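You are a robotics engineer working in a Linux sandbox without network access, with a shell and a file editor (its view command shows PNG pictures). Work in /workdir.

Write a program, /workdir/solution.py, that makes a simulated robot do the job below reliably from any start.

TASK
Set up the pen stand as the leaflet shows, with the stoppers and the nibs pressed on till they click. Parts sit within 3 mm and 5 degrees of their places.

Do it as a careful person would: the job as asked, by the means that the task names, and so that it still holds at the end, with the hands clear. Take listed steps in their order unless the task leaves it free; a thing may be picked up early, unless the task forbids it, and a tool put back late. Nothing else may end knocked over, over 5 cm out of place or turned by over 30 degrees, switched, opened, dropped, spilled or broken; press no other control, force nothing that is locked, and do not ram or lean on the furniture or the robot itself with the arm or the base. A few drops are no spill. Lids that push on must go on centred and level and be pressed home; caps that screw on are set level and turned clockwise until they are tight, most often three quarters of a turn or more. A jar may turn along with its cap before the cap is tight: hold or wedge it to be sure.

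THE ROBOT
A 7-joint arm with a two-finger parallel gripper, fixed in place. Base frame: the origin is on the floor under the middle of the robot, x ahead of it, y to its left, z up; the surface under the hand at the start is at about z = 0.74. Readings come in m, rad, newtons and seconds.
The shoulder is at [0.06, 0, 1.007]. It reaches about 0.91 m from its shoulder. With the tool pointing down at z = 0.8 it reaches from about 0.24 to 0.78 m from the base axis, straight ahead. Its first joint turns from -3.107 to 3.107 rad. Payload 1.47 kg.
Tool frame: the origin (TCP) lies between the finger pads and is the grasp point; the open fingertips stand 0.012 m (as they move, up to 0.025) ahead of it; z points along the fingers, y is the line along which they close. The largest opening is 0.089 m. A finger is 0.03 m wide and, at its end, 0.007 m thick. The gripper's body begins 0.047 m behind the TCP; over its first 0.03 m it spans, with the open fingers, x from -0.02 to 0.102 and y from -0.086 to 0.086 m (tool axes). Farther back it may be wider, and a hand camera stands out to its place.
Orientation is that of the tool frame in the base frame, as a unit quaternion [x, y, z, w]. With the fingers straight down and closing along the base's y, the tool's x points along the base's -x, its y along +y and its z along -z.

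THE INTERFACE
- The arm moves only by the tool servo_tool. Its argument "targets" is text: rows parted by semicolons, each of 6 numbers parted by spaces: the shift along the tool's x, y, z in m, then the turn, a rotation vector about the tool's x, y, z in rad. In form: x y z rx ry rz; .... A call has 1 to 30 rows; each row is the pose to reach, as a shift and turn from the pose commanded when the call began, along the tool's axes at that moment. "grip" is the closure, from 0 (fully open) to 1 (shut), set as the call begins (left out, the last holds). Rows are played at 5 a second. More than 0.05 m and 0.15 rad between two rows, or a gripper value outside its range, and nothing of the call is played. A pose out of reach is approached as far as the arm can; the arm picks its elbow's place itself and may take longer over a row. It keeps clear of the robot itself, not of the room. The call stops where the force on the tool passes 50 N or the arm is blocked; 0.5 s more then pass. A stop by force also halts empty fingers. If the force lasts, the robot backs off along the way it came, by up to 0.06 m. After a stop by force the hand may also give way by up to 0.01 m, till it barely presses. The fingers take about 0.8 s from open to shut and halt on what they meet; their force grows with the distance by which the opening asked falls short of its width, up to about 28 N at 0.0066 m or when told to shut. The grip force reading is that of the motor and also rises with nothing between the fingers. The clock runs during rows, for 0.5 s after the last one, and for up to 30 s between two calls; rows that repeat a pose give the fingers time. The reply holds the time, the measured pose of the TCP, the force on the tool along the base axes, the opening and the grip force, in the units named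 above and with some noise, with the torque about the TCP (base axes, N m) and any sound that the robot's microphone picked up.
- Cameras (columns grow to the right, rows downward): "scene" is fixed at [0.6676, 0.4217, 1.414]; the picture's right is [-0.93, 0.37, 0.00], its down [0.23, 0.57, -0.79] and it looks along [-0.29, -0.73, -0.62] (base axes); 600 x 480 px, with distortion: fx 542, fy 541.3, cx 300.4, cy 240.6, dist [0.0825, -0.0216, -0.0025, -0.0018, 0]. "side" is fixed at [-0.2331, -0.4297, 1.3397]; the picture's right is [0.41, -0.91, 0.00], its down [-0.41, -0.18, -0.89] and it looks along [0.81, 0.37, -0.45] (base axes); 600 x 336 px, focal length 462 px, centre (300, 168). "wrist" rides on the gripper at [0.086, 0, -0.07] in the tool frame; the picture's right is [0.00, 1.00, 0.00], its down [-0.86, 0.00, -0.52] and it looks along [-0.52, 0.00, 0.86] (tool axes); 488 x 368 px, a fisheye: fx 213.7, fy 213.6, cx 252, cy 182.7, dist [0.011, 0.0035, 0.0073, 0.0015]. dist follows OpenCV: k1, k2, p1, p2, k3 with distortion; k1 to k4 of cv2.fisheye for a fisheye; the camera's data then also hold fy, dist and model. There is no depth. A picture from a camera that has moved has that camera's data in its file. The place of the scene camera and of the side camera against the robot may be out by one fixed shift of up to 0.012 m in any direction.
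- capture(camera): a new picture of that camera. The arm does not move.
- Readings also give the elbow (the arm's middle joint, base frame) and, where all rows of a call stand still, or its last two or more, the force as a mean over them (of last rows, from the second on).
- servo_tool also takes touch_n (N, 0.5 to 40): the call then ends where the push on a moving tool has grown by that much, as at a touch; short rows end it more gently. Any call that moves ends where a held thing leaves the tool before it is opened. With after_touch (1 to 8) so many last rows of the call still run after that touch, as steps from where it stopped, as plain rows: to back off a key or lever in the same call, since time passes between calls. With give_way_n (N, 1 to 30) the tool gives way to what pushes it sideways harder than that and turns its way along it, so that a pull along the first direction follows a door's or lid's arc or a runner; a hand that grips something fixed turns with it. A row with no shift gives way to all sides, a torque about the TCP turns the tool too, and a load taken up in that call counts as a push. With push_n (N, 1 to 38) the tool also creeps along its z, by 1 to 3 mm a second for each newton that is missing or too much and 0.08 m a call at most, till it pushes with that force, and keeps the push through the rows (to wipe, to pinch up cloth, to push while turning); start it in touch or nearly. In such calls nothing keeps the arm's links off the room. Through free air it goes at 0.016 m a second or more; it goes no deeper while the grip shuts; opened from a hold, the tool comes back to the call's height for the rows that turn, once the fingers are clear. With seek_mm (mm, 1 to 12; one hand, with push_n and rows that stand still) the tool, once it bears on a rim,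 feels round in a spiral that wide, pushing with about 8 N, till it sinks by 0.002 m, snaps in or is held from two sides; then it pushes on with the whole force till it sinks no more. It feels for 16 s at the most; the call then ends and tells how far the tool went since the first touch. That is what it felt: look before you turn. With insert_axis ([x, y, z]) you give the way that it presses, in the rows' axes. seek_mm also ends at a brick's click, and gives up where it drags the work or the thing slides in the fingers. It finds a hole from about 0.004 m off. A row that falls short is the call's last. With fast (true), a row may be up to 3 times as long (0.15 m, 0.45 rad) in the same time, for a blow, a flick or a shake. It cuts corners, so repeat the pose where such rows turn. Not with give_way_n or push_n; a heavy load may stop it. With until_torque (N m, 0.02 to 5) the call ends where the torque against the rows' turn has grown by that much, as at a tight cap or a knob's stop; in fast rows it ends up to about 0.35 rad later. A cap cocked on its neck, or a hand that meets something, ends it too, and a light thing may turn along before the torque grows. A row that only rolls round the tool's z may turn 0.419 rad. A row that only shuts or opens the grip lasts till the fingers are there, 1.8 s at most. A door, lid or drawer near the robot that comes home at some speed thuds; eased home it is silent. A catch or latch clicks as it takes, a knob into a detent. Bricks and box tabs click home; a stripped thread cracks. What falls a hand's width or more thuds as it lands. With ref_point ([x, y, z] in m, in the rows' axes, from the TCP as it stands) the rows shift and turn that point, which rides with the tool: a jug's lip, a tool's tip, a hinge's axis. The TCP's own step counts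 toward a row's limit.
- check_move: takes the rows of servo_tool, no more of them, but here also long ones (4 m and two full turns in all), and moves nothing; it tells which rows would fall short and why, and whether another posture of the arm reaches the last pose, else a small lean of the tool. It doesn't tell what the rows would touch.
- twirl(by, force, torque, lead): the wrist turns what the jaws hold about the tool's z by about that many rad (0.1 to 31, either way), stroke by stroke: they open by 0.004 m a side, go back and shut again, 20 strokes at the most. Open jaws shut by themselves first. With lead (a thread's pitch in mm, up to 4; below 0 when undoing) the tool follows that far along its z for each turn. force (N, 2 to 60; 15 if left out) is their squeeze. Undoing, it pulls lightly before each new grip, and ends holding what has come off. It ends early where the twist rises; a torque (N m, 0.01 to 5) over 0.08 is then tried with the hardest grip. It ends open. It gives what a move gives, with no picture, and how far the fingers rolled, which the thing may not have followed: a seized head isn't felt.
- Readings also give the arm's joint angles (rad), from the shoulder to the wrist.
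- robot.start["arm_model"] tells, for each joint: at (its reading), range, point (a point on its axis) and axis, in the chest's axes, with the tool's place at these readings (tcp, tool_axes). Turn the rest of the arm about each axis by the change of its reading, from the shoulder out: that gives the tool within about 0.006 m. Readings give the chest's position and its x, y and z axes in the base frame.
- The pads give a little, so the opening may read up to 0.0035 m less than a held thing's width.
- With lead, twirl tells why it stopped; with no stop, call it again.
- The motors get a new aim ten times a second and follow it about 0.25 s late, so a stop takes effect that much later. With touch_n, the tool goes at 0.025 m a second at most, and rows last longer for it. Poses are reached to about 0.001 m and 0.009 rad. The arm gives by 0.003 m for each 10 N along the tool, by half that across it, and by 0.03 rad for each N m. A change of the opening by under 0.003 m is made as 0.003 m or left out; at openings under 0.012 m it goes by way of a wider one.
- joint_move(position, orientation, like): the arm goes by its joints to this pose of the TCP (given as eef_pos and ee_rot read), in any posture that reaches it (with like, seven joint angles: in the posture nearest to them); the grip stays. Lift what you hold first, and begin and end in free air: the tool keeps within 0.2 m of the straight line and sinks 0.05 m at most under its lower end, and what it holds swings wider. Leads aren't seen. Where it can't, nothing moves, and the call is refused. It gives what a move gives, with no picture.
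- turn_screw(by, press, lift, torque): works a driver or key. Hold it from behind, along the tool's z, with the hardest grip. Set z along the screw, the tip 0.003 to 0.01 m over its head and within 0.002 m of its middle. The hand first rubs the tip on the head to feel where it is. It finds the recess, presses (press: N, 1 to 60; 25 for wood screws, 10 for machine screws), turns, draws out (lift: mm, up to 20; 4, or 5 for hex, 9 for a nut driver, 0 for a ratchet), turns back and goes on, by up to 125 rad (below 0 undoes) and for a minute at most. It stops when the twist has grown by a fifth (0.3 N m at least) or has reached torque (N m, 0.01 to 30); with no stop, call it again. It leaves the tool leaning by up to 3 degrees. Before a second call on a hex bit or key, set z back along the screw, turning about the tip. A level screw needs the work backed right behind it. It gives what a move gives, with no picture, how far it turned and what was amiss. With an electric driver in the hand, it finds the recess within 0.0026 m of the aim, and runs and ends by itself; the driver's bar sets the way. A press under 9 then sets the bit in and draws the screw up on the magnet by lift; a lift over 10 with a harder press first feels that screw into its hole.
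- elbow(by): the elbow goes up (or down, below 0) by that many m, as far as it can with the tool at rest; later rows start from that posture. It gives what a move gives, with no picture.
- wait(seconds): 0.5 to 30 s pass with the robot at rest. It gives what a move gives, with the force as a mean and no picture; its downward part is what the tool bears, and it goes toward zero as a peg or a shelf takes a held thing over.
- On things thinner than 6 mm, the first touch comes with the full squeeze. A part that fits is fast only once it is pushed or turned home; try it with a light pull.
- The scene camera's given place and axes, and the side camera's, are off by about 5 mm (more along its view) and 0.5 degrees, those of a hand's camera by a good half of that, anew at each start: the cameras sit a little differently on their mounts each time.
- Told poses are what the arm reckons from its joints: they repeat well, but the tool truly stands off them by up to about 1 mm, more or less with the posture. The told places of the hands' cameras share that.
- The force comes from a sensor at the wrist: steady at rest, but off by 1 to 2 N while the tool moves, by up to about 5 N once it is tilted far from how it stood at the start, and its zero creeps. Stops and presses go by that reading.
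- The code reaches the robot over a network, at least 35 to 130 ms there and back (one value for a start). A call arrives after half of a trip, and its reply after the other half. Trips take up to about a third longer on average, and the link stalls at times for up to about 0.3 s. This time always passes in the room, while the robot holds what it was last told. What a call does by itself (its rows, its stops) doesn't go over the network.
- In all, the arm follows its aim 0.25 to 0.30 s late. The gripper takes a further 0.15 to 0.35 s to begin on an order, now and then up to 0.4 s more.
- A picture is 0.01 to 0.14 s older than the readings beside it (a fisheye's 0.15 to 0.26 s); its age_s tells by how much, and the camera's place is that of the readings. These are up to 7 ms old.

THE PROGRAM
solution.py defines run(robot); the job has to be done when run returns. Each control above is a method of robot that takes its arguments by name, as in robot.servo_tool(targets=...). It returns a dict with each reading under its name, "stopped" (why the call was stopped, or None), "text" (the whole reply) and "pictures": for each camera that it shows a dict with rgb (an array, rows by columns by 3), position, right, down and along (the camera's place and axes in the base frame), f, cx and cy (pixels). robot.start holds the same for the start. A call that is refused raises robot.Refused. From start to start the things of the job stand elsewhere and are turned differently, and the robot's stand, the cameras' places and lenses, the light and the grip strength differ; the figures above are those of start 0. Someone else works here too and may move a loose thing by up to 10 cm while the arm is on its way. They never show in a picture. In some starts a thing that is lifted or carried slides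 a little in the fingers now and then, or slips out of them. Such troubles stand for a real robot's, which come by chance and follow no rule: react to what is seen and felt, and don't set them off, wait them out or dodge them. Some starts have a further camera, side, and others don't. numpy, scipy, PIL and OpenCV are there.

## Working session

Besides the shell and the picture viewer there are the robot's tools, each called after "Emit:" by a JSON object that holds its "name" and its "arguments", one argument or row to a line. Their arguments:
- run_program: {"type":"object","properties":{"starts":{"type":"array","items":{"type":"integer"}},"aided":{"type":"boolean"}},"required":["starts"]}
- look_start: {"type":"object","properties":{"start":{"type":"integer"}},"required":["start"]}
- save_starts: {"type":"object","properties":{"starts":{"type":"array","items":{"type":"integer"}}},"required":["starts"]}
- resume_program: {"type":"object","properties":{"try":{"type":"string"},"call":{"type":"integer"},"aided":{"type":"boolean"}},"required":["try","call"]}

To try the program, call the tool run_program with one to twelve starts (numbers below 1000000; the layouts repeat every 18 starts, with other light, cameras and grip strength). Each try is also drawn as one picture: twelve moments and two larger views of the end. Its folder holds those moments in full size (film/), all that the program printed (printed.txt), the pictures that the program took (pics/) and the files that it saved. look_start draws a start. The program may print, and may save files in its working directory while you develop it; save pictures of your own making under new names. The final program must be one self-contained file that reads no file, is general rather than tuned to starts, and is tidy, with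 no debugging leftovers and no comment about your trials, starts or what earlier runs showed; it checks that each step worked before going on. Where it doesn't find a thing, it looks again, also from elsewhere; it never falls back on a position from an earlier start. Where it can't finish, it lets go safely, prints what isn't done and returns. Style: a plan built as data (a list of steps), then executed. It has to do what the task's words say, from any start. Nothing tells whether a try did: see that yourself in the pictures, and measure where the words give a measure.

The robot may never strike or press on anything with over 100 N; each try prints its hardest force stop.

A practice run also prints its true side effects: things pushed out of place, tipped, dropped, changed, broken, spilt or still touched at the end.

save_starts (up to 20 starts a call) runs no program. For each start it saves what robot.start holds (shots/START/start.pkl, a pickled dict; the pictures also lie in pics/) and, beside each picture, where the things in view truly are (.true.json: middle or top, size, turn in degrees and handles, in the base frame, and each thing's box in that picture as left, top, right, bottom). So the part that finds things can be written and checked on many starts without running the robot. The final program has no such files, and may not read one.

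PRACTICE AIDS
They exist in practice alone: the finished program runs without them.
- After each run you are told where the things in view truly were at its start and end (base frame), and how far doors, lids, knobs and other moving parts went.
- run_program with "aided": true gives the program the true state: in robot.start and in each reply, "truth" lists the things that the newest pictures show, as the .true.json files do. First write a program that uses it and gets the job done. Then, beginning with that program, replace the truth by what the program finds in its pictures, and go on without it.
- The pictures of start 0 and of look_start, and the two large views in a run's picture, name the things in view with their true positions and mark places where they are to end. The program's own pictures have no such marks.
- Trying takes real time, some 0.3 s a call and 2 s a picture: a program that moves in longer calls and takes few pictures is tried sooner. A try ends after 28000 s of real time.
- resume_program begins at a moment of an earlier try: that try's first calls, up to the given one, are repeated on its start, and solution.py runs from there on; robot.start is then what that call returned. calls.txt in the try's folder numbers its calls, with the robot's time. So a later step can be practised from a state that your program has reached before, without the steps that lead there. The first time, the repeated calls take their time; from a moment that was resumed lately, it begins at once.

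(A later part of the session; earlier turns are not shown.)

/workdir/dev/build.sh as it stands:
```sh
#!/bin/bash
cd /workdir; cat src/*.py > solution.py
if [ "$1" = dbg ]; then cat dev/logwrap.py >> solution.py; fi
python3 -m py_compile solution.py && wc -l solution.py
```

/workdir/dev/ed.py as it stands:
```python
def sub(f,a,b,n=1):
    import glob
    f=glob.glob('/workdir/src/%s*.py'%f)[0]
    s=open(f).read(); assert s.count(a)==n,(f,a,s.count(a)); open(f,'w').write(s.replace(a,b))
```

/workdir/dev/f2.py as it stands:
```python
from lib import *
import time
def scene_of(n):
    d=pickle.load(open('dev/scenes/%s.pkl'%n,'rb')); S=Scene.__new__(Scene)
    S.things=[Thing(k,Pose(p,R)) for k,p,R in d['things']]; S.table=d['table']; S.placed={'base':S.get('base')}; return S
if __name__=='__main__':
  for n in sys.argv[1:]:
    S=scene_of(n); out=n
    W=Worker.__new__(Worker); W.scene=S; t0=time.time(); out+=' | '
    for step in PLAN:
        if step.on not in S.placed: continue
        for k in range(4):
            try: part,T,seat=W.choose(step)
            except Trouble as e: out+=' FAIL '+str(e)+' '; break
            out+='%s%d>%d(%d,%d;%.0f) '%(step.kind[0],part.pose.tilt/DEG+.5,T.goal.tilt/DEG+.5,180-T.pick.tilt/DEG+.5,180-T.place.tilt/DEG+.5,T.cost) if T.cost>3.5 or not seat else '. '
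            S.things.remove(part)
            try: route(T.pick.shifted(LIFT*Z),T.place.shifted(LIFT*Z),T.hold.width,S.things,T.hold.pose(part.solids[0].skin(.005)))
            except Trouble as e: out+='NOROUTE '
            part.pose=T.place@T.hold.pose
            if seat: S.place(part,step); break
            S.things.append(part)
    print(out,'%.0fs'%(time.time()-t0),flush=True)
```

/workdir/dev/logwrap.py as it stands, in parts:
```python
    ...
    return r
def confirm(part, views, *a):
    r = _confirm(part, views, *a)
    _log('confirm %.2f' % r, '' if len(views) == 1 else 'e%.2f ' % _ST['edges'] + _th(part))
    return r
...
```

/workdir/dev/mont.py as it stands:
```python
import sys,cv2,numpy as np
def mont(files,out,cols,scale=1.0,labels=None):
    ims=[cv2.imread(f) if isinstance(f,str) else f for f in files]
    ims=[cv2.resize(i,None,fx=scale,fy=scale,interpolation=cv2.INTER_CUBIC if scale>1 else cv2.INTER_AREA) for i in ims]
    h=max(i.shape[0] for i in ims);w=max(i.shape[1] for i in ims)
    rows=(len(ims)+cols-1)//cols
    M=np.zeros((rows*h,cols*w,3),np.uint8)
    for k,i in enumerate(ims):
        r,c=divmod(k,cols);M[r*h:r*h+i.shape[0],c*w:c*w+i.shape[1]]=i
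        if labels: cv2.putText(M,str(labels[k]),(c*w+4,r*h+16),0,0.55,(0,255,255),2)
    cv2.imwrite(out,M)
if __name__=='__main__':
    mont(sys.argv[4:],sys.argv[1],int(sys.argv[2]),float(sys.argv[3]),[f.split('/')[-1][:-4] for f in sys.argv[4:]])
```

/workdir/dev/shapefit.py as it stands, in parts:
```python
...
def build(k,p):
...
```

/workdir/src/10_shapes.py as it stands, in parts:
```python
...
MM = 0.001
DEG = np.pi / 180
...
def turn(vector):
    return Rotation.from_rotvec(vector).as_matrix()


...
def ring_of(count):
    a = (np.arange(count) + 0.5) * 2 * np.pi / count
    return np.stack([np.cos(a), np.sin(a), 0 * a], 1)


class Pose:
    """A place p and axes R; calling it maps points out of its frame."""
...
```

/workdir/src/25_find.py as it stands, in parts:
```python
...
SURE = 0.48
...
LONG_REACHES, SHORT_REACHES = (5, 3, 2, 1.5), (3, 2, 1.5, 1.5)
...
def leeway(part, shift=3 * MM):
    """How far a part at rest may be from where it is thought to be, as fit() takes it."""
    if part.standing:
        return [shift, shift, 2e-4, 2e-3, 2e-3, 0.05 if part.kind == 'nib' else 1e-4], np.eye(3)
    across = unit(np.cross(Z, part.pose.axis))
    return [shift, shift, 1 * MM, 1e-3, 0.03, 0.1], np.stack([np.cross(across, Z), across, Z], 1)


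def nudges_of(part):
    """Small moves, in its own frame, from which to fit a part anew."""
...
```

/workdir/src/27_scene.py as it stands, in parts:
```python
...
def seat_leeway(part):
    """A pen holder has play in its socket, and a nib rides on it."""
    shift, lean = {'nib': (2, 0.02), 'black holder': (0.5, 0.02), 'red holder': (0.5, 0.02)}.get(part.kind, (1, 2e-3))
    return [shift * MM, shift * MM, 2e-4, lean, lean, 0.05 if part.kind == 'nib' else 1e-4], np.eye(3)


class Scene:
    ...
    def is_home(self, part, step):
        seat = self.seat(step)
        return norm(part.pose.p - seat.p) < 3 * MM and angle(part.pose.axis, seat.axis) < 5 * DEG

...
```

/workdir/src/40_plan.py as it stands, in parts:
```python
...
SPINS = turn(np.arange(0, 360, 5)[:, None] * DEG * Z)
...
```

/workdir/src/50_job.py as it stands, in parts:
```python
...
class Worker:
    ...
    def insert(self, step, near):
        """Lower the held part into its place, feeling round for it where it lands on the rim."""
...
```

Emit:
{"name": "run_program", "arguments": {
  "starts": [3,0],
  "aided": true
}}

```text
start 3: the program ran to its end; ended at 362 s after 216 calls; force stops 0; side effects: none; picture: runs/017_start3/film.png
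truly, at the start (base frame, m): slate stand base middle [0.535, 0.233, 0.779], turned 7.0 degrees; china inkwell middle [0.382, 0.254, 0.766], turned -73.0 degrees; black pen holder middle [0.55, 0.141, 0.82], turned 100.0 degrees; china inkwell middle [0.483, 0.408, 0.766], turned -45.0 degrees; red pen holder middle [0.599, 0.15, 0.82], turned 100.0 degrees; brass stopper middle [0.395, 0.186, 0.764], turned -90.0 degrees; gilt nib middle [0.452, 0.124, 0.799], turned -80.0 degrees; brass stopper middle [0.426, 0.328, 0.764], turned -28.0 degrees; gilt nib middle [0.501, 0.133, 0.799], turned -80.0 degrees; brown desk board middle [0.496, 0.279, 0.745], turned -80.0 degrees; nib block middle [0.525, 0.137, 0.768], turned -80.0 degrees
truly, at the end (base frame, m): slate stand base middle [0.535, 0.233, 0.779], turned 7.0 degrees; china inkwell middle [0.507, 0.214, 0.776], turned -86.0 degrees; black pen holder middle [0.467, 0.255, 0.838], turned 117.0 degrees; china inkwell middle [0.566, 0.221, 0.776], turned -79.0 degrees; red pen holder middle [0.594, 0.271, 0.838], turned 112.0 degrees; brass stopper middle [0.507, 0.214, 0.8], turned -92.0 degrees; gilt nib middle [0.594, 0.271, 0.913], turned 7.0 degrees; brass stopper middle [0.566, 0.221, 0.8], turned -50.0 degrees; gilt nib middle [0.467, 0.255, 0.913], turned 8.0 degrees; nib block middle [0.525, 0.137, 0.768], turned -80.0 degrees; brown desk board middle [0.496, 0.279, 0.745], turned -80.0 degrees; leaflet middle [0.819, 0.191, 0.873], turned -94.0 degrees
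The pen stand is set up.

start 0: the program ran to its end; ended at 444 s after 277 calls; force stops 0; side effects: none; picture: runs/017_start0/film.png
truly, at the start (base frame, m): slate stand base middle [0.592, -0.114, 0.779], turned 132.0 degrees; china inkwell middle [0.717, -0.08, 0.766], turned 95.0 degrees; black pen holder middle [0.453, -0.23, 0.82], turned 48.0 degrees; china inkwell middle [0.427, -0.035, 0.766], turned 60.0 degrees; red pen holder middle [0.49, -0.263, 0.82], turned 48.0 degrees; brass stopper middle [0.573, -0.245, 0.764], turned -41.0 degrees; gilt nib middle [0.379, -0.163, 0.799], turned -132.0 degrees; brass stopper middle [0.504, 0.003, 0.764], turned 4.0 degrees; gilt nib middle [0.416, -0.196, 0.799], turned -132.0 degrees; clear pane middle [0.113, -0.53, 0.777], turned -135.0 degrees; clear pane middle [0.143, -0.56, 0.777], turned -135.0 degrees; clear pane middle [0.172, -0.59, 0.777], turned -135.0 degrees; backing board middle [0.202, -0.619, 0.777], turned -135.0 degrees; slotted pane stand middle [0.186, -0.603, 0.748], turned -135.0 degrees; backing board middle [0.231, -0.648, 0.777], turned -135.0 degrees; backing board middle [0.261, -0.678, 0.777], turned -135.0 degrees
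truly, at the end (base frame, m): slate stand base middle [0.592, -0.114, 0.779], turned 132.0 degrees; china inkwell middle [0.624, -0.126, 0.776], turned 89.0 degrees; black pen holder middle [0.613, -0.182, 0.838], turned 63.0 degrees; china inkwell middle [0.584, -0.082, 0.776], turned 58.0 degrees; red pen holder middle [0.526, -0.087, 0.838], turned 67.0 degrees; brass stopper middle [0.624, -0.126, 0.8], turned -29.0 degrees; gilt nib middle [0.526, -0.087, 0.913], turned 132.0 degrees; brass stopper middle [0.584, -0.082, 0.8], turned -4.0 degrees; gilt nib middle [0.613, -0.182, 0.913], turned -47.0 degrees; brown desk board middle [0.528, -0.102, 0.745], turned -132.0 degrees; nib block middle [0.434, -0.213, 0.768], turned -132.0 degrees
The pen stand is set up.
```

```bash
cd /workdir
cat > dev/tr.sh <<'E'
#!/bin/bash
# compact trace
grep -vE '^ *(colour|hold|> (check_surr|inspect_|release|seat_held|advance))|capture' runs/$1/trace.txt | cut -c1-${2:-150}
E
chmod +x dev/tr.sh; tail -qn1 runs/017*/trace.txt; grep -E 'choose' -A1 runs/017_start0/trace.txt | grep '=' | cut -c1-210; dev/tr.sh 017_start0 | sed -n '/choose left nib/,$p' | head -150
```

```text
end cpu377 calls 277
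end cpu313 calls 216
  = inkwell@(716.4 -79.9 766.5) t0.0 h0 [err(-0.6 0.1 0.5) t0 y95] T(cost 1.0 pick (716.4 -79.9 791.0)t180 place (624.1 -125.8 800.7)t180 goal (624.2 -125.8 759.8)t0 w41.6) True
  = inkwell@(427.2 -34.9 766.6) t0.0 h-0 [err(0.2 0.1 0.6) t0 y60] T(cost 1.0 pick (427.2 -34.9 791.0)t180 place (583.5 -82.1 800.7)t180 goal (583.6 -82.0 759.8)t0 w41.6) True
  = stopper@(572.5 -244.8 763.9) t0.0 h0 [err(-0.5 0.2 -0.1) t0 y-41] T(cost 0.0 pick (572.5 -244.8 788.2)t180 place (623.7 -126.1 824.2)t180 goal (623.8 -126.1 785.9)t0 w14.8) True
  = stopper@(504.4 3.1 764.0) t0.0 h-0 [err(0.4 0.1 0.0) t0 y4] T(cost 0.0 pick (504.4 3.1 788.3)t180 place (583.3 -82.2 824.1)t180 goal (583.4 -82.2 785.9)t0 w14.8) True
  = black holder@(452.8 -229.5 820.5) t0.0 h-132 [err(-0.2 0.5 0.5) t0 y48] T(cost 0.0 pick (452.8 -229.5 883.4)t180 place (612.5 -182.9 901.1)t180 goal (612.7 -182.9 773.8)t0 w12.2) True
  = red holder@(489.8 -263.0 820.5) t0.0 h-132 [err(-0.2 0.0 0.5) t0 y48] T(cost 0.0 pick (489.8 -263.0 883.4)t180 place (526.4 -87.1 901.1)t180 goal (526.5 -87.0 773.7)t0 w12.2) True
  = nib@(415.7 -196.4 799.0) t0.0 h-132 [err(0.7 -0.4 0.0) t0 y-132] T(cost 2.6 pick (415.7 -196.4 809.3)t180 place (612.2 -182.5 923.6)t180 goal (612.2 -182.5 894.4)t0 w8.0) True
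  = nib@(378.6 -162.8 799.0) t0.0 h-133 [err(0.6 0.2 0.0) t0 y-132] T(cost 2.6 pick (378.6 -162.8 809.3)t180 place (525.6 -87.7 923.6)t180 goal (525.6 -87.7 894.3)t0 w8.0) True
 > choose left nib cpu226
  = nib@(415.7 -196.4 799.0) t0.0 h-132 [err(0.7 -0.4 0.0) t0 y-132] T(cost 2.6 pick (415.7 -196.4 809.3)t180 place (612.2 -182.5 923.6)t180 goal (612
 > take nib@(415.7 -196.4 799.0) t0.0 h-132 [err(0.7 -0.4 0.0) t0 y-132] T(cost 2.6 pick (415.7 -196.4 809.3)t180 place (612.2 -182.5 923.6)t180 goal 
  #195 t297 r1 grip=0.775 (526.3 -87.3 945.7) lean0 j(-0.1 0.0 1.0 0.0) F(-0.4 0.1 0.2) gap19.9 gf0  
  #196 t300 r11  (415.8 -197.2 855.3) lean0 j(-0.3 -0.0 0.7 -0.0) F(-0.7 0.4 0.1) gap19.9 gf0  
  refit 0.61 moved(-0.7 0.6 0.0) nib@(415.0 -195.8 799.0) t0.0 h47 [err(0.0 0.2 0.0) t0 y-132]
  confirm 0.53 
  #198 t301 r3  (415.2 -195.6 833.8) lean0 j(-0.3 0.0 0.7 -0.0) F(-0.5 0.3 0.2) gap19.9 gf0  
  #199 t303 r6 touch_n=4 (415.2 -195.9 809.3) lean0 j(-0.3 0.0 0.6 -0.1) F(-0.4 0.3 0.3) gap19.9 gf0  
  #200 t304 r1 grip=1 (415.2 -196.0 809.3) lean0 j(-0.3 0.0 0.6 -0.1) F(-0.4 0.5 0.0) gap8.2 gf28  
  #201 t306 r6  (415.2 -195.7 854.2) lean0 j(-0.3 -0.0 0.7 -0.0) F(-0.4 0.7 0.0) gap8.2 gf28  
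   refit 0.71 moved(-0.4 0.1 0.3) nib@(414.5 -195.5 844.2) t0.3 h47 [err(-1.5 0.5 0.2) t0 y-132]
  > insert left nib (612.5 -181.8 923.3)t179 cpu257
   #203 t312 r23  (612.0 -182.5 969.0) lean1 j(-0.1 0.0 1.2 -1.3) F(-0.3 0.5 -0.4) gap8.2 gf28  
    refit 0.71 moved(0.1 0.1 0.0) nib@(611.9 -183.2 959.0) t0.6 h132 [err(-0.1 -1.2 0.0) t1 y-48]
    refit 0.65 moved(0.1 -0.0 0.0) black holder@(612.5 -181.9 838.3) t0.1 h-118 [err(0.5 0.1 0.3) t0 y62]
    confirm 0.63 
   #205 t314 r8 touch_n=2 (612.2 -181.2 938.3) lean1 j(-0.1 0.0 1.1 -1.3) F(-0.4 0.2 0.3) gap8.2 gf28  
    refit 0.69 moved(1.2 1.9 -0.4) nib@(611.8 -182.2 927.8) t7.8 h132 [err(-1.2 -1.2 -0.2) t0 y-48]
    refit 0.64 moved(0.6 -2.2 -0.0) black holder@(613.0 -183.3 838.3) t0.6 h-118 [err(1.0 -1.3 0.3) t0 y62]
    confirm 0.61 
   #207 t316 r3  (614.1 -181.3 936.2) lean9 j(-0.2 -0.1 1.2 -1.3) F(-0.3 0.3 -0.4) gap8.2 gf28  
   #208 t317 r2  (614.5 -179.8 936.3) lean9 j(-0.2 -0.1 1.2 -1.3) F(-0.6 0.4 -0.4) gap8.2 gf28  
   #209 t318 r2  (613.3 -180.8 936.1) lean9 j(-0.2 -0.1 1.2 -1.3) F(-0.3 0.8 -0.2) gap8.2 gf29  
   #210 t319 r8 touch_n=2 (613.8 -180.9 932.3) lean9 j(-0.2 -0.1 1.2 -1.3) F(-0.2 0.7 0.8) gap8.2 gf28 stopped in row 4: the force on the tool changed
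   #211 t320 r2  (613.6 -180.5 936.4) lean8 j(-0.2 -0.1 1.2 -1.3) F(-0.4 0.8 -0.2) gap8.2 gf28  
   #212 t321 r2  (615.1 -179.9 935.2) lean9 j(-0.2 -0.1 1.2 -1.3) F(-0.4 0.5 -0.2) gap8.2 gf28  
   #213 t322 r2  (614.5 -178.5 936.4) lean8 j(-0.2 -0.1 1.2 -1.2) F(-0.3 0.4 -0.1) gap8.2 gf28  
   #214 t323 r2  (615.6 -179.0 936.5) lean9 j(-0.2 -0.1 1.2 -1.3) F(0.0 0.5 0.3) gap8.2 gf28  
   #215 t325 r8 touch_n=2 (615.4 -178.7 931.7) lean9 j(-0.2 -0.1 1.2 -1.3) F(-0.3 0.6 0.3) gap8.2 gf28 stopped in row 4: the force on the tool changed
   #216 t326 r2  (615.2 -178.9 935.7) lean9 j(-0.2 -0.1 1.2 -1.3) F(-0.3 0.9 0.4) gap8.2 gf27  
   #217 t327 r2  (612.8 -182.3 936.7) lean9 j(-0.2 -0.1 1.2 -1.3) F(0.0 0.6 0.0) gap8.2 gf28  
   #218 t328 r8 touch_n=2 (612.9 -182.3 932.4) lean9 j(-0.2 -0.1 1.2 -1.3) F(0.0 0.7 0.4) gap8.2 gf28 stopped in row 3: the force on the tool changed 
   #219 t329 r2  (613.1 -182.3 936.0) lean8 j(-0.2 -0.1 1.2 -1.3) F(-0.2 0.7 0.0) gap8.2 gf28  
   #220 t330 r2  (613.0 -179.0 936.3) lean9 j(-0.1 -0.1 1.2 -1.3) F(-0.3 0.8 0.1) gap8.2 gf28  
   #221 t332 r8 touch_n=2 (613.2 -179.1 926.6) lean9 j(-0.1 -0.1 1.2 -1.3) F(-0.6 0.6 0.2) gap8.2 gf28 stopped in row 6: the force on the tool changed
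  > press left nib cpu281
   #222 t333 r2  (614.0 -179.5 926.4) lean8 j(-0.1 -0.1 1.2 -1.3) F(-0.7 1.1 3.8) gap8.2 gf28  
   #223 t334 r2  (613.6 -179.1 926.1) lean8 j(-0.1 -0.1 1.2 -1.3) F(0.0 0.7 6.6) gap8.2 gf27  
   #224 t335 r2  (613.6 -178.4 925.8) lean8 j(-0.1 -0.1 1.2 -1.3) F(0.2 1.7 7.7) gap8.2 gf28  
   #225 t336 r2  (613.5 -179.4 925.7) lean9 j(-0.1 -0.1 1.2 -1.2) F(-0.1 1.6 10.1) gap8.2 gf28  
   #226 t337 r2  (614.1 -179.8 924.5) lean8 j(-0.1 -0.1 1.2 -1.3) F(0.1 1.4 11.5) gap8.2 gf28  
   #227 t338 r2  (613.5 -179.1 923.3) lean8 j(-0.1 -0.1 1.2 -1.3) F(-0.3 1.0 12.4) gap8.2 gf28  
   #228 t339 r2  (613.1 -179.2 923.2) lean9 j(-0.1 -0.1 1.2 -1.2) F(0.2 0.9 14.7) gap8.2 gf28  
   #229 t340 r2  (613.9 -179.2 922.2) lean9 j(-0.1 -0.1 1.2 -1.2) F(0.2 0.8 16.3) gap8.2 gf28  ['heard: snap']
   #230 t341 r2  (611.6 -178.7 922.3) lean9 j(-0.1 -0.1 1.2 -1.3) F(1.0 0.8 9.5) gap8.2 gf28  
   #231 t342 r2  (612.1 -178.6 922.4) lean8 j(-0.1 -0.1 1.2 -1.2) F(0.4 0.8 4.9) gap8.2 gf28  
   #232 t343 r2  (612.8 -179.5 922.6) lean9 j(-0.1 -0.1 1.2 -1.3) F(0.5 1.0 2.9) gap8.2 gf28  
   #233 t344 r1 grip=0.775 (612.1 -178.9 920.6) lean9 j(-0.1 -0.1 1.2 -1.3) F(-0.2 1.0 -0.2) gap20.3 gf0  
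   #234 t346 r6  (612.4 -179.3 964.9) lean9 j(-0.1 -0.1 1.3 -1.3) F(-0.3 0.9 -0.5) gap20.3 gf0  
   = nib@(611.5 -181.6 912.3) t0.5 h132 [err(-1.5 -0.6 -15.7) t0 y-48]
  > check_seated left nib nib@(611.5 -181.6 912.3) t0.5 h132 [err(-1.5 -0.6 -15.7) t0 y-48] cpu298
   refit 0.71 moved(1.1 2.0 0.0) nib@(614.0 -180.8 913.4) t0.4 h132 [err(1.0 1.2 0.4) t0 y-47]
   confirm 0.68 
 > choose right nib cpu299
  = nib@(378.6 -162.8 799.0) t0.0 h-133 [err(0.6 0.2 0.0) t0 y-132] T(cost 2.6 pick (378.6 -162.8 809.3)t180 place (525.6 -87.7 923.6)t180 goal (525.6
 > take nib@(378.6 -162.8 799.0) t0.0 h-133 [err(0.6 0.2 0.0) t0 y-132] T(cost 2.6 pick (378.6 -162.8 809.3)t180 place (525.6 -87.7 923.6)t180 goal (5
  #236 t364 r1 grip=0.775 (612.4 -179.4 964.9) lean9 j(-0.1 -0.1 1.3 -1.3) F(-0.1 0.9 -0.5) gap20.3 gf0  
  #237 t368 r17  (377.8 -163.5 855.4) lean0 j(-0.2 -0.1 0.7 -1.9) F(-0.2 0.2 0.1) gap20.3 gf0  
  refit 0.75 moved(0.3 -0.5 -0.0) nib@(378.9 -163.4 799.0) t0.0 h-133 [err(0.9 -0.4 0.0) t0 y-132]
  confirm 0.73 
  #239 t369 r3  (379.0 -163.5 834.0) lean0 j(-0.2 -0.0 0.7 -1.9) F(-0.6 0.4 0.0) gap20.3 gf0  
  #240 t371 r6 touch_n=4 (379.2 -162.8 809.5) lean0 j(-0.2 -0.0 0.6 -1.9) F(-0.4 0.5 0.0) gap20.3 gf0  
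  #241 t373 r1 grip=1 (379.3 -162.8 809.5) lean0 j(-0.2 -0.0 0.6 -1.9) F(-0.4 0.5 -0.1) gap8.2 gf27  
  #242 t374 r6  (378.9 -162.7 855.1) lean0 j(-0.2 -0.1 0.7 -1.8) F(-0.7 0.2 -0.4) gap8.2 gf28  
   refit 0.80 moved(0.3 1.9 -0.1) nib@(378.7 -164.0 844.4) t8.0 h-133 [err(-0.3 -2.0 -0.6) t0 y-132]
  > insert right nib (528.3 -88.4 923.8)t172 cpu328
   #244 t381 r26  (528.2 -88.4 967.6) lean8 j(-0.0 0.0 1.3 0.0) F(-0.5 0.5 -0.7) gap8.2 gf28  
    refit 0.73 moved(-0.4 0.0 0.3) nib@(525.0 -87.7 957.5) t0.2 h132 [err(-2.0 0.3 0.5) t8 y133]
    refit 0.82 moved(0.0 0.1 0.0) red holder@(526.2 -87.5 838.2) t0.6 h-113 [err(0.2 -0.5 0.2) t0 y67]
    confirm 0.80 
   #246 t383 r7 touch_n=2 (529.1 -88.8 939.1) lean8 j(-0.0 0.0 1.2 0.0) F(-0.4 0.1 -0.3) gap8.2 gf28  
    refit 0.73 moved(-1.3 0.3 0.0) nib@(527.2 -88.4 928.8) t8.1 h132 [err(-0.8 -0.4 0.8) t8 y132]
    refit 0.80 moved(0.0 0.0 0.0) red holder@(526.4 -87.6 838.2) t0.5 h-113 [err(0.4 -0.6 0.2) t0 y67]
    confirm 0.79 
   #248 t384 r3  (525.7 -87.6 936.9) lean0 j(-0.0 0.0 1.0 0.0) F(-0.2 0.4 0.3) gap8.2 gf28  
   #249 t386 r2  (527.3 -87.6 935.9) lean1 j(-0.0 0.0 1.0 0.0) F(0.1 0.4 -0.2) gap8.2 gf28  
   #250 t387 r2  (526.5 -88.6 936.0) lean0 j(-0.0 0.0 1.0 0.0) F(-0.3 0.4 0.2) gap8.2 gf28  
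   #251 t388 r8 touch_n=2 (526.0 -88.3 924.7) lean0 j(-0.0 0.0 1.0 0.0) F(-0.7 0.2 0.5) gap8.2 gf28 stopped in row 6: the force on the tool changed by
  > press right nib cpu339
   #252 t390 r2  (526.9 -88.3 924.5) lean0 j(-0.0 0.0 1.0 0.0) F(-0.2 0.4 4.3) gap8.2 gf28  
   #253 t390 r2  (526.8 -87.9 924.4) lean0 j(-0.0 0.0 1.0 0.0) F(-0.2 -0.1 7.1) gap8.2 gf28  
   #254 t392 r2  (526.5 -88.8 924.2) lean0 j(-0.0 -0.0 1.0 0.1) F(-0.3 0.2 9.9) gap8.2 gf28  
   #255 t393 r2  (526.7 -88.4 924.1) lean0 j(-0.0 0.0 1.0 0.0) F(-0.1 0.5 12.7) gap8.2 gf28  
   #256 t394 r2  (525.9 -88.4 923.3) lean0 j(-0.0 0.0 1.0 0.0) F(-0.5 0.2 12.8) gap8.2 gf28  ['heard: snap']
   #257 t395 r2  (524.7 -88.1 923.4) lean0 j(-0.0 0.0 1.0 0.0) F(-0.4 0.1 6.4) gap8.2 gf28  
   #258 t396 r2  (524.9 -87.8 923.5) lean0 j(-0.0 -0.0 1.0 0.0) F(0.1 0.5 4.4) gap8.2 gf28  
   #259 t397 r2  (525.6 -88.7 923.5) lean1 j(-0.0 0.0 1.0 0.1) F(0.0 0.6 2.0) gap8.2 gf28  
   #260 t398 r1 grip=0.775 (525.5 -88.7 922.5) lean1 j(-0.0 0.0 1.0 0.1) F(-0.1 0.4 -0.4) gap19.9 gf0  
   #261 t400 r6  (525.5 -88.6 967.6) lean1 j(-0.0 0.0 1.1 0.1) F(-0.1 0.2 -0.3) gap19.9 gf0  
   = nib@(525.1 -88.6 913.0) t0.3 h131 [err(-2.9 -0.6 -15.0) t8 y132]
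  > check_seated right nib nib@(525.1 -88.6 913.0) t0.3 h131 [err(-2.9 -0.6 -15.0) t8 y132] cpu349
   refit 0.86 moved(0.2 0.2 -0.0) nib@(526.1 -87.9 913.3) t0.9 h132 [err(0.1 -0.9 0.3) t0 y132]
   confirm 0.83 
> survey  cpu350
 #263 t406 r30  (449.5 100.8 1069.7) lean0 j(0.0 0.0 1.4 -2.7) F(-0.6 0.0 -0.3) gap19.9 gf0  
 #264 t408 r2  (450.0 100.4 1070.1) lean0 j(0.0 0.0 1.4 -2.7) F(-0.9 0.2 -0.7) gap19.9 gf0  
 #266 t410 r1 grip=0 (450.0 100.4 1070.1) lean0 j(0.0 0.0 1.4 -2.7) F(-0.6 0.2 -0.5) gap88.9 gf0  
 #267 t413 r14  (523.7 -160.3 963.5) lean0 j(-0.3 0.0 1.1 -2.4) F(-0.7 0.2 -0.5) gap88.9 gf0  
 #269 t418 r19  (525.4 -39.0 964.8) lean0 j(-0.2 -0.0 1.1 -0.8) F(-0.6 -0.2 -0.5) gap88.9 gf0  
 #271 t422 r17  (525.1 -161.4 965.6) lean0 j(-0.3 0.0 1.1 0.8) F(-0.4 0.1 -0.1) gap88.9 gf0  
 #273 t426 r17  (525.3 -39.7 965.3) lean0 j(-0.2 -0.0 1.1 2.4) F(-0.9 0.2 -0.5) gap88.9 gf0  
 confirm 0.62 e0.66 inkwell@(624.1 -125.4 776.5) t0.1 h132 [err(0.1 0.6 0.5) t0 y89]
 confirm 0.55 e0.63 inkwell@(583.5 -81.9 776.5) t0.1 h132 [err(-0.5 0.1 0.5) t0 y58]
 confirm 0.76 e0.77 stopper@(624.1 -125.4 800.0) t0.1 h132 [err(0.1 0.6 -0.0) t0 y-29]
 confirm 0.66 e0.67 stopper@(583.8 -81.9 800.0) t0.1 h132 [err(-0.2 0.1 0.0) t0 y-4]
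 confirm 0.65 e0.69 black holder@(612.5 -182.1 838.3) t0.2 h132 [err(-0.5 -0.1 0.3) t0 y63]
 confirm 0.64 e0.68 red holder@(526.3 -87.3 838.4) t0.4 h132 [err(0.3 -0.3 0.4) t0 y67]
 confirm 0.60 e0.61 nib@(612.8 -182.2 913.4) t0.2 h-48 [err(-0.2 -0.2 0.4) t0 y-47]
 confirm 0.63 e0.66 nib@(526.4 -87.4 913.5) t1.7 h132 [err(0.4 -0.4 0.5) t0 y132]
 mount (-2.9 -1.9 3.1) (-0.18 -0.01 -0.16) placed ['base', 'left inkwell', 'right inkwell', 'left stopper', 'right stopper', 'black holder', 'red hold
 board@(527.4 -102.1 745.0) t0.0 h48
 base@(591.9 -114.4 752.9) t0.1 h132
 block@(433.7 -212.8 765.0) t0.0 h48 [err(-0.3 0.2 -3.0) t0 y-132]
 leaflet@(730.0 -325.4 871.8) t0.0 h-124
 inkwell@(624.1 -125.4 776.5) t0.1 h132 [err(0.1 0.6 0.5) t0 y89]
 inkwell@(583.5 -81.9 776.5) t0.1 h132 [err(-0.5 0.1 0.5) t0 y58]
 stopper@(624.1 -125.4 800.0) t0.1 h132 [err(0.1 0.6 -0.0) t0 y-29]
 stopper@(583.8 -81.9 800.0) t0.1 h132 [err(-0.2 0.1 0.0) t0 y-4]
 black holder@(612.5 -182.1 838.3) t0.2 h132 [err(-0.5 -0.1 0.3) t0 y63]
 red holder@(526.3 -87.3 838.4) t0.4 h132 [err(0.3 -0.3 0.4) t0 y67]
 nib@(612.8 -182.2 913.4) t0.2 h-48 [err(-0.2 -0.2 0.4) t0 y-47]
 nib@(526.4 -87.4 913.5) t1.7 h132 [err(0.4 -0.4 0.5) t0 y132]
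> finish  cpu370
 #275 t439 r30  (484.1 37.3 1070.4) lean0 j(-0.2 -0.0 1.4 -0.4) F(-0.3 0.0 -0.5) gap88.9 gf0  
 #276 t444 r23  (450.5 100.1 1070.8) lean0 j(-0.3 -0.1 1.4 -2.6) F(-0.3 0.4 -0.1) gap88.9 gf0  
end cpu377 calls 277
```

View /workdir/runs/017_start0/film.png

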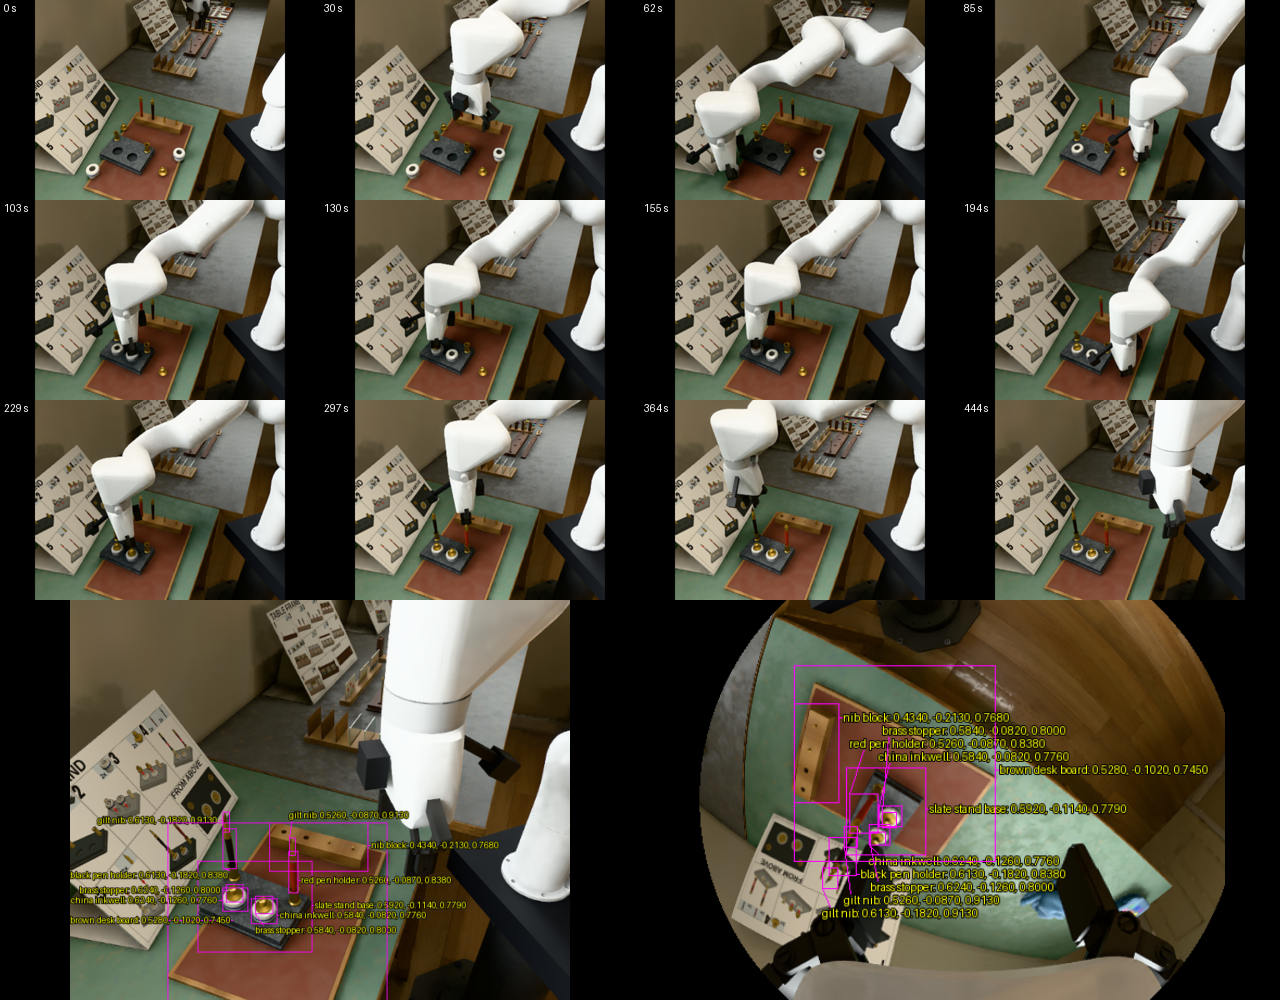

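```bash
cd /workdir; dev/tr.sh 017_start0 140| sed -n '/choose left stopper/,/choose right stopper/p' | head -70; grep mount runs/017*/trace.txt | cut -c1-90
```

```text
 > choose left stopper cpu84
  = stopper@(572.5 -244.8 763.9) t0.0 h0 [err(-0.5 0.2 -0.1) t0 y-41] T(cost 0.0 pick (572.5 -244.8 788.2)t180 place (623.7 -126.1 824.2)t18
 > take stopper@(572.5 -244.8 763.9) t0.0 h0 [err(-0.5 0.2 -0.1) t0 y-41] T(cost 0.0 pick (572.5 -244.8 788.2)t180 place (623.7 -126.1 824.2
  #51 t105 r1 grip=0.699 (583.9 -81.8 846.4) lean1 j(-0.1 0.0 0.9 -0.0) F(-0.4 0.5 0.2) gap26.9 gf0  
  #52 t108 r9  (572.9 -245.1 832.6) lean0 j(-0.2 0.1 0.9 -0.1) F(-0.8 0.5 -0.4) gap26.9 gf0  
  refit 0.80 moved(-0.7 -0.3 0.0) stopper@(571.8 -245.1 764.0) t0.0 h0 [err(-1.2 -0.1 -0.0) t0 y-41]
  confirm 0.79 
  #54 t109 r3  (571.5 -244.9 813.0) lean0 j(-0.2 0.1 0.8 -0.1) F(-0.5 0.3 0.1) gap26.9 gf0  
  #55 t111 r6 touch_n=4 (572.4 -244.9 787.9) lean0 j(-0.2 0.1 0.8 -0.1) F(-0.3 0.3 0.1) gap26.9 gf0  
  #56 t113 r1 grip=1 (572.4 -245.0 787.9) lean0 j(-0.2 0.1 0.8 -0.1) F(-0.3 0.0 0.1) gap14.4 gf28  
  #57 t114 r6  (572.3 -245.5 833.2) lean0 j(-0.2 0.1 0.9 -0.1) F(-0.2 0.5 -0.3) gap14.4 gf28  
   refit 0.68 moved(-0.0 -0.0 0.1) stopper@(571.7 -245.4 809.4) t0.3 h0 [err(-1.3 0.6 0.4) t0 y-41]
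  > insert left stopper (624.3 -126.3 823.7)t180 cpu91
   #59 t117 r8  (624.4 -126.1 869.2) lean0 j(-0.1 0.1 1.0 -0.0) F(-0.2 0.0 0.0) gap14.4 gf28  
    refit 0.69 moved(0.0 -0.0 0.1) stopper@(623.8 -125.9 845.5) t0.5 h12 [err(-1.2 0.1 0.5) t1 y-29]
    refit 0.83 moved(-0.0 -0.1 0.0) inkwell@(623.7 -126.2 776.4) t0.1 h-8 [err(-0.3 -0.2 0.4) t0 y88]
    confirm 0.78 
   #61 t120 r8 touch_n=5 (624.5 -126.1 837.6) lean1 j(-0.1 0.1 0.9 -0.0) F(-0.1 0.0 -0.3) gap14.4 gf28  
    refit 0.64 moved(-2.8 0.6 0.5) stopper@(623.3 -125.9 814.3) t7.4 h13 [err(-1.7 0.1 0.3) t1 y-29]
    refit 0.69 moved(-0.1 0.1 0.0) inkwell@(623.6 -126.1 776.5) t0.1 h-8 [err(-0.4 -0.1 0.5) t0 y88]
    confirm 0.62 
   #63 t121 r3  (621.6 -126.3 833.8) lean8 j(-0.1 0.1 0.6 -0.0) F(-0.4 0.7 0.1) gap14.4 gf29  
   #64 t122 r2  (622.3 -125.3 834.8) lean8 j(-0.1 0.1 0.7 -0.0) F(-0.8 0.2 0.0) gap14.4 gf28  
   #65 t123 r2  (620.6 -125.8 833.9) lean9 j(-0.1 0.1 0.6 -0.0) F(-0.7 0.1 0.1) gap14.4 gf28  
   #66 t125 r7 touch_n=5 (621.6 -125.9 830.1) lean9 j(-0.1 0.1 0.6 -0.0) F(-0.7 0.6 0.8) gap14.4 gf28 stopped in row 4: the force on the too
   #67 t126 r2  (621.7 -125.8 834.0) lean8 j(-0.1 0.1 0.6 -0.0) F(0.0 -0.3 0.4) gap14.4 gf28  
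   #68 t127 r2  (622.7 -126.1 834.0) lean8 j(-0.1 0.1 0.7 -0.0) F(-0.5 0.1 0.1) gap14.4 gf28  
   #69 t128 r2  (623.2 -126.5 834.8) lean9 j(-0.1 0.1 0.6 -0.0) F(-0.2 0.6 0.2) gap14.4 gf28  
   #70 t129 r2  (623.9 -125.0 834.3) lean8 j(-0.1 0.1 0.6 -0.0) F(-0.4 0.3 0.3) gap14.4 gf28  
   #71 t130 r7 touch_n=5 (624.2 -126.0 830.5) lean8 j(-0.1 0.1 0.6 -0.0) F(-0.1 0.6 0.3) gap14.4 gf28 stopped in row 4: the force on the too
   #72 t131 r2  (624.1 -126.0 834.6) lean9 j(-0.1 0.1 0.6 -0.0) F(-0.3 0.6 0.1) gap14.4 gf28  
   #73 t132 r2  (619.6 -125.3 834.4) lean8 j(-0.1 0.1 0.6 -0.0) F(-0.4 0.5 0.4) gap14.4 gf28  
   #74 t134 r2  (620.7 -125.9 833.2) lean8 j(-0.1 0.1 0.6 -0.0) F(-0.6 0.2 0.1) gap14.4 gf28  
   #75 t135 r2  (620.5 -124.5 834.6) lean8 j(-0.1 0.1 0.6 -0.0) F(-0.8 -0.1 0.4) gap14.4 gf28  
   #76 t136 r7 touch_n=5 (620.1 -125.2 828.6) lean8 j(-0.1 0.1 0.6 -0.0) F(-0.7 0.6 0.2) gap14.4 gf28 stopped in row 5: the force on the too
   #77 t137 r2  (620.2 -124.9 834.2) lean8 j(-0.1 0.1 0.6 -0.0) F(-0.8 0.1 0.2) gap14.4 gf28  
   #78 t138 r2  (622.5 -124.4 834.6) lean9 j(-0.1 0.1 0.6 -0.0) F(-0.4 0.3 0.1) gap14.4 gf28  
   #79 t140 r7 touch_n=5 (623.2 -124.3 830.4) lean9 j(-0.1 0.1 0.6 -0.0) F(-0.8 0.2 0.4) gap14.4 gf28 stopped in row 5: the force on the too
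   #80 t141 r2  (623.0 -125.2 834.3) lean8 j(-0.1 0.1 0.7 -0.0) F(-0.4 0.2 -0.1) gap14.4 gf28  
   #81 t142 r2  (622.4 -126.8 834.2) lean8 j(-0.1 0.1 0.7 -0.0) F(-0.2 0.5 0.0) gap14.4 gf28  
   #82 t143 r7 touch_n=5 (622.5 -126.8 830.3) lean9 j(-0.1 0.1 0.6 -0.0) F(-0.2 0.6 1.0) gap14.4 gf28 stopped in row 4: the force on the too
   #83 t144 r2  (622.4 -126.7 834.4) lean9 j(-0.1 0.1 0.6 -0.0) F(-0.7 0.5 0.4) gap14.4 gf28  
   #84 t145 r2  (621.7 -124.3 834.4) lean8 j(-0.1 0.1 0.7 -0.0) F(-0.3 0.5 0.3) gap14.4 gf28  
   #85 t147 r7 touch_n=5 (621.7 -124.2 830.3) lean8 j(-0.1 0.1 0.6 -0.0) F(-0.9 0.3 1.2) gap14.4 gf28 stopped in row 4: the force on the too
   #86 t148 r2  (621.0 -124.0 834.3) lean9 j(-0.1 0.1 0.6 -0.0) F(-0.7 0.3 0.1) gap14.4 gf28  
   #87 t149 r2  (620.7 -127.3 834.1) lean9 j(-0.1 0.1 0.6 -0.0) F(-0.5 0.6 -0.1) gap14.4 gf28  
   #88 t150 r2  (621.3 -126.5 834.0) lean8 j(-0.1 0.1 0.7 -0.0) F(-0.3 0.3 -0.2) gap14.4 gf28  
   #89 t151 r2  (620.6 -127.2 834.9) lean8 j(-0.1 0.1 0.6 -0.0) F(-0.6 0.6 0.1) gap14.4 gf28  
   #90 t152 r7 touch_n=5 (620.9 -126.3 829.9) lean9 j(-0.1 0.1 0.6 -0.0) F(-1.1 0.4 0.5) gap14.4 gf28 stopped in row 5: the force on the too
   #91 t153 r2  (620.6 -126.0 834.0) lean8 j(-0.1 0.1 0.7 -0.0) F(-0.7 0.5 0.0) gap14.4 gf28  
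   #92 t154 r2  (624.4 -125.5 833.9) lean8 j(-0.1 0.1 0.7 -0.0) F(-1.0 0.0 0.1) gap14.4 gf28  
   #93 t155 r2  (624.5 -124.7 833.9) lean9 j(-0.1 0.1 0.6 -0.0) F(-0.5 0.3 -0.2) gap14.4 gf28  
   #94 t157 r7 touch_n=5 (625.1 -124.8 830.8) lean9 j(-0.1 0.1 0.6 -0.0) F(-0.8 0.3 0.7) gap14.4 gf28 stopped in row 4: the force on the too
   #95 t158 r2  (623.7 -124.8 833.8) lean9 j(-0.1 0.1 0.6 -0.0) F(-0.4 0.4 -0.3) gap14.4 gf28  
   #96 t159 r2  (624.3 -127.4 834.8) lean8 j(-0.1 0.1 0.7 -0.0) F(-0.7 0.5 -0.2) gap14.4 gf28  
   #97 t160 r2  (624.0 -127.2 833.7) lean9 j(-0.1 0.1 0.6 -0.0) F(-0.5 0.5 0.0) gap14.4 gf28  
   #98 t161 r7 touch_n=5 (623.8 -128.5 830.9) lean9 j(-0.1 0.1 0.6 -0.0) F(-0.8 0.3 0.8) gap14.4 gf28 stopped in row 3: the force on the too
   #99 t162 r2  (623.3 -127.3 833.6) lean9 j(-0.1 0.1 0.6 -0.0) F(-0.4 0.5 0.0) gap14.4 gf28  
   #100 t163 r2  (619.7 -124.6 834.9) lean8 j(-0.1 0.1 0.7 -0.0) F(-0.6 0.4 0.0) gap14.4 gf28  
   #101 t164 r2  (620.2 -123.5 833.9) lean9 j(-0.1 0.1 0.6 -0.0) F(-0.7 0.7 -0.4) gap14.4 gf28  
   #102 t165 r2  (620.4 -123.7 834.9) lean8 j(-0.1 0.1 0.7 -0.0) F(-0.5 0.8 -0.1) gap14.4 gf28  
   #103 t167 r7 touch_n=5 (620.3 -124.3 826.3) lean8 j(-0.1 0.1 0.6 -0.0) F(-0.7 0.3 1.1) gap14.4 gf27 stopped in row 5: the force on the to
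  > press left stopper cpu129
   #104 t168 r2  (620.2 -124.2 826.1) lean9 j(-0.1 0.1 0.6 -0.0) F(-1.3 0.4 4.4) gap14.4 gf28  
   #105 t169 r2  (620.6 -124.7 825.3) lean8 j(-0.1 0.1 0.6 -0.0) F(-1.0 0.1 6.7) gap14.4 gf28  
   #106 t170 r2  (621.0 -124.8 825.1) lean8 j(-0.1 0.1 0.6 -0.0) F(-1.5 0.3 8.7) gap14.4 gf28  
   #107 t171 r2  (621.1 -124.7 824.9) lean8 j(-0.1 0.1 0.6 -0.0) F(-0.7 -0.1 10.4) gap14.4 gf28  
   #108 t172 r2  (621.4 -124.7 824.3) lean8 j(-0.1 0.1 0.6 -0.0) F(-0.6 -0.6 13.2) gap14.4 gf28  
   #109 t173 r2  (621.3 -124.5 824.2) lean8 j(-0.1 0.1 0.6 -0.0) F(-0.4 -1.2 14.4) gap14.4 gf28  
   #110 t174 r2  (621.5 -124.3 824.0) lean8 j(-0.1 0.1 0.6 -0.0) F(0.8 -1.0 16.8) gap14.4 gf27  
runs/017_start0/trace.txt: mount (-2.5 -1.7 3.2) (-0.17 -0.08 -0.13) placed ['base'] compl
runs/017_start0/trace.txt: mount (-2.9 -1.9 3.1) (-0.18 -0.01 -0.16) placed ['base', 'left
runs/017_start3/trace.txt: mount (3.1 2.5 -1.3) (-0.20 -0.11 0.08) placed ['base'] complet
runs/017_start3/trace.txt: mount (3.5 2.3 -1.1) (-0.22 -0.16 0.12) placed ['base', 'left i
```

```bash
cd /workdir; python3 - <<'E'
import sys; sys.path.insert(0,'dev')
from ed import sub
sub('25',"""        spins = range(45, 360, 45) if part.kind == 'nib' else ()
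        return [Pose(way * 2.5 * MM) for way in ring_of(4)] + [Pose(R=turn(spin * DEG * Z)) for spin in spins]
""","""        return [Pose(way * 2.5 * MM) for way in ring_of(4)]
""")
sub('25',"def confirm(part, views, others, sigma=None):","def confirm(part, views, others, sigma=None, nudges=None):")
sub('25',"sigma or leeway(part), nudges_of(part), SHORT","sigma or leeway(part), nudges or nudges_of(part), SHORT")
sub('25',"reaches=LONG_REACHES, enough=0.8):","reaches=LONG_REACHES, enough=0.8, margin=0.03):")
sub('25',"""        if share > best[0] + 0.03:
            best = share, thing.pose
""","""        if share > max(best[0], first + margin):
            best = share, thing.pose
        first = share if first < 0 else first
""")
sub('25',"start, best = thing.pose, (-1, thing.pose)","start, best, first = thing.pose, (-1, thing.pose), -1")
sub('27',"""                if confirm(part, views, self.things + riders, seat_leeway(part)) > SURE and self.is_home(part, step):""",
"""                facings = [Pose(R=R) for R in SPINS[9::9] if step.kind == 'nib']
                if confirm(part, views, self.things + riders, seat_leeway(part), facings) > SURE and self.is_home(part, step):""")
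sub('50',"enough=0.68)","enough=0.75, margin=0.15)")
E
sed -i 's/def confirm(part, views, \*a):/def confirm(part, views, *a, **kw):/; s/_confirm(part, views, \*a)/_confirm(part, views, *a, **kw)/' dev/logwrap.py; dev/build.sh dbg
```

```text
1643 solution.py
```

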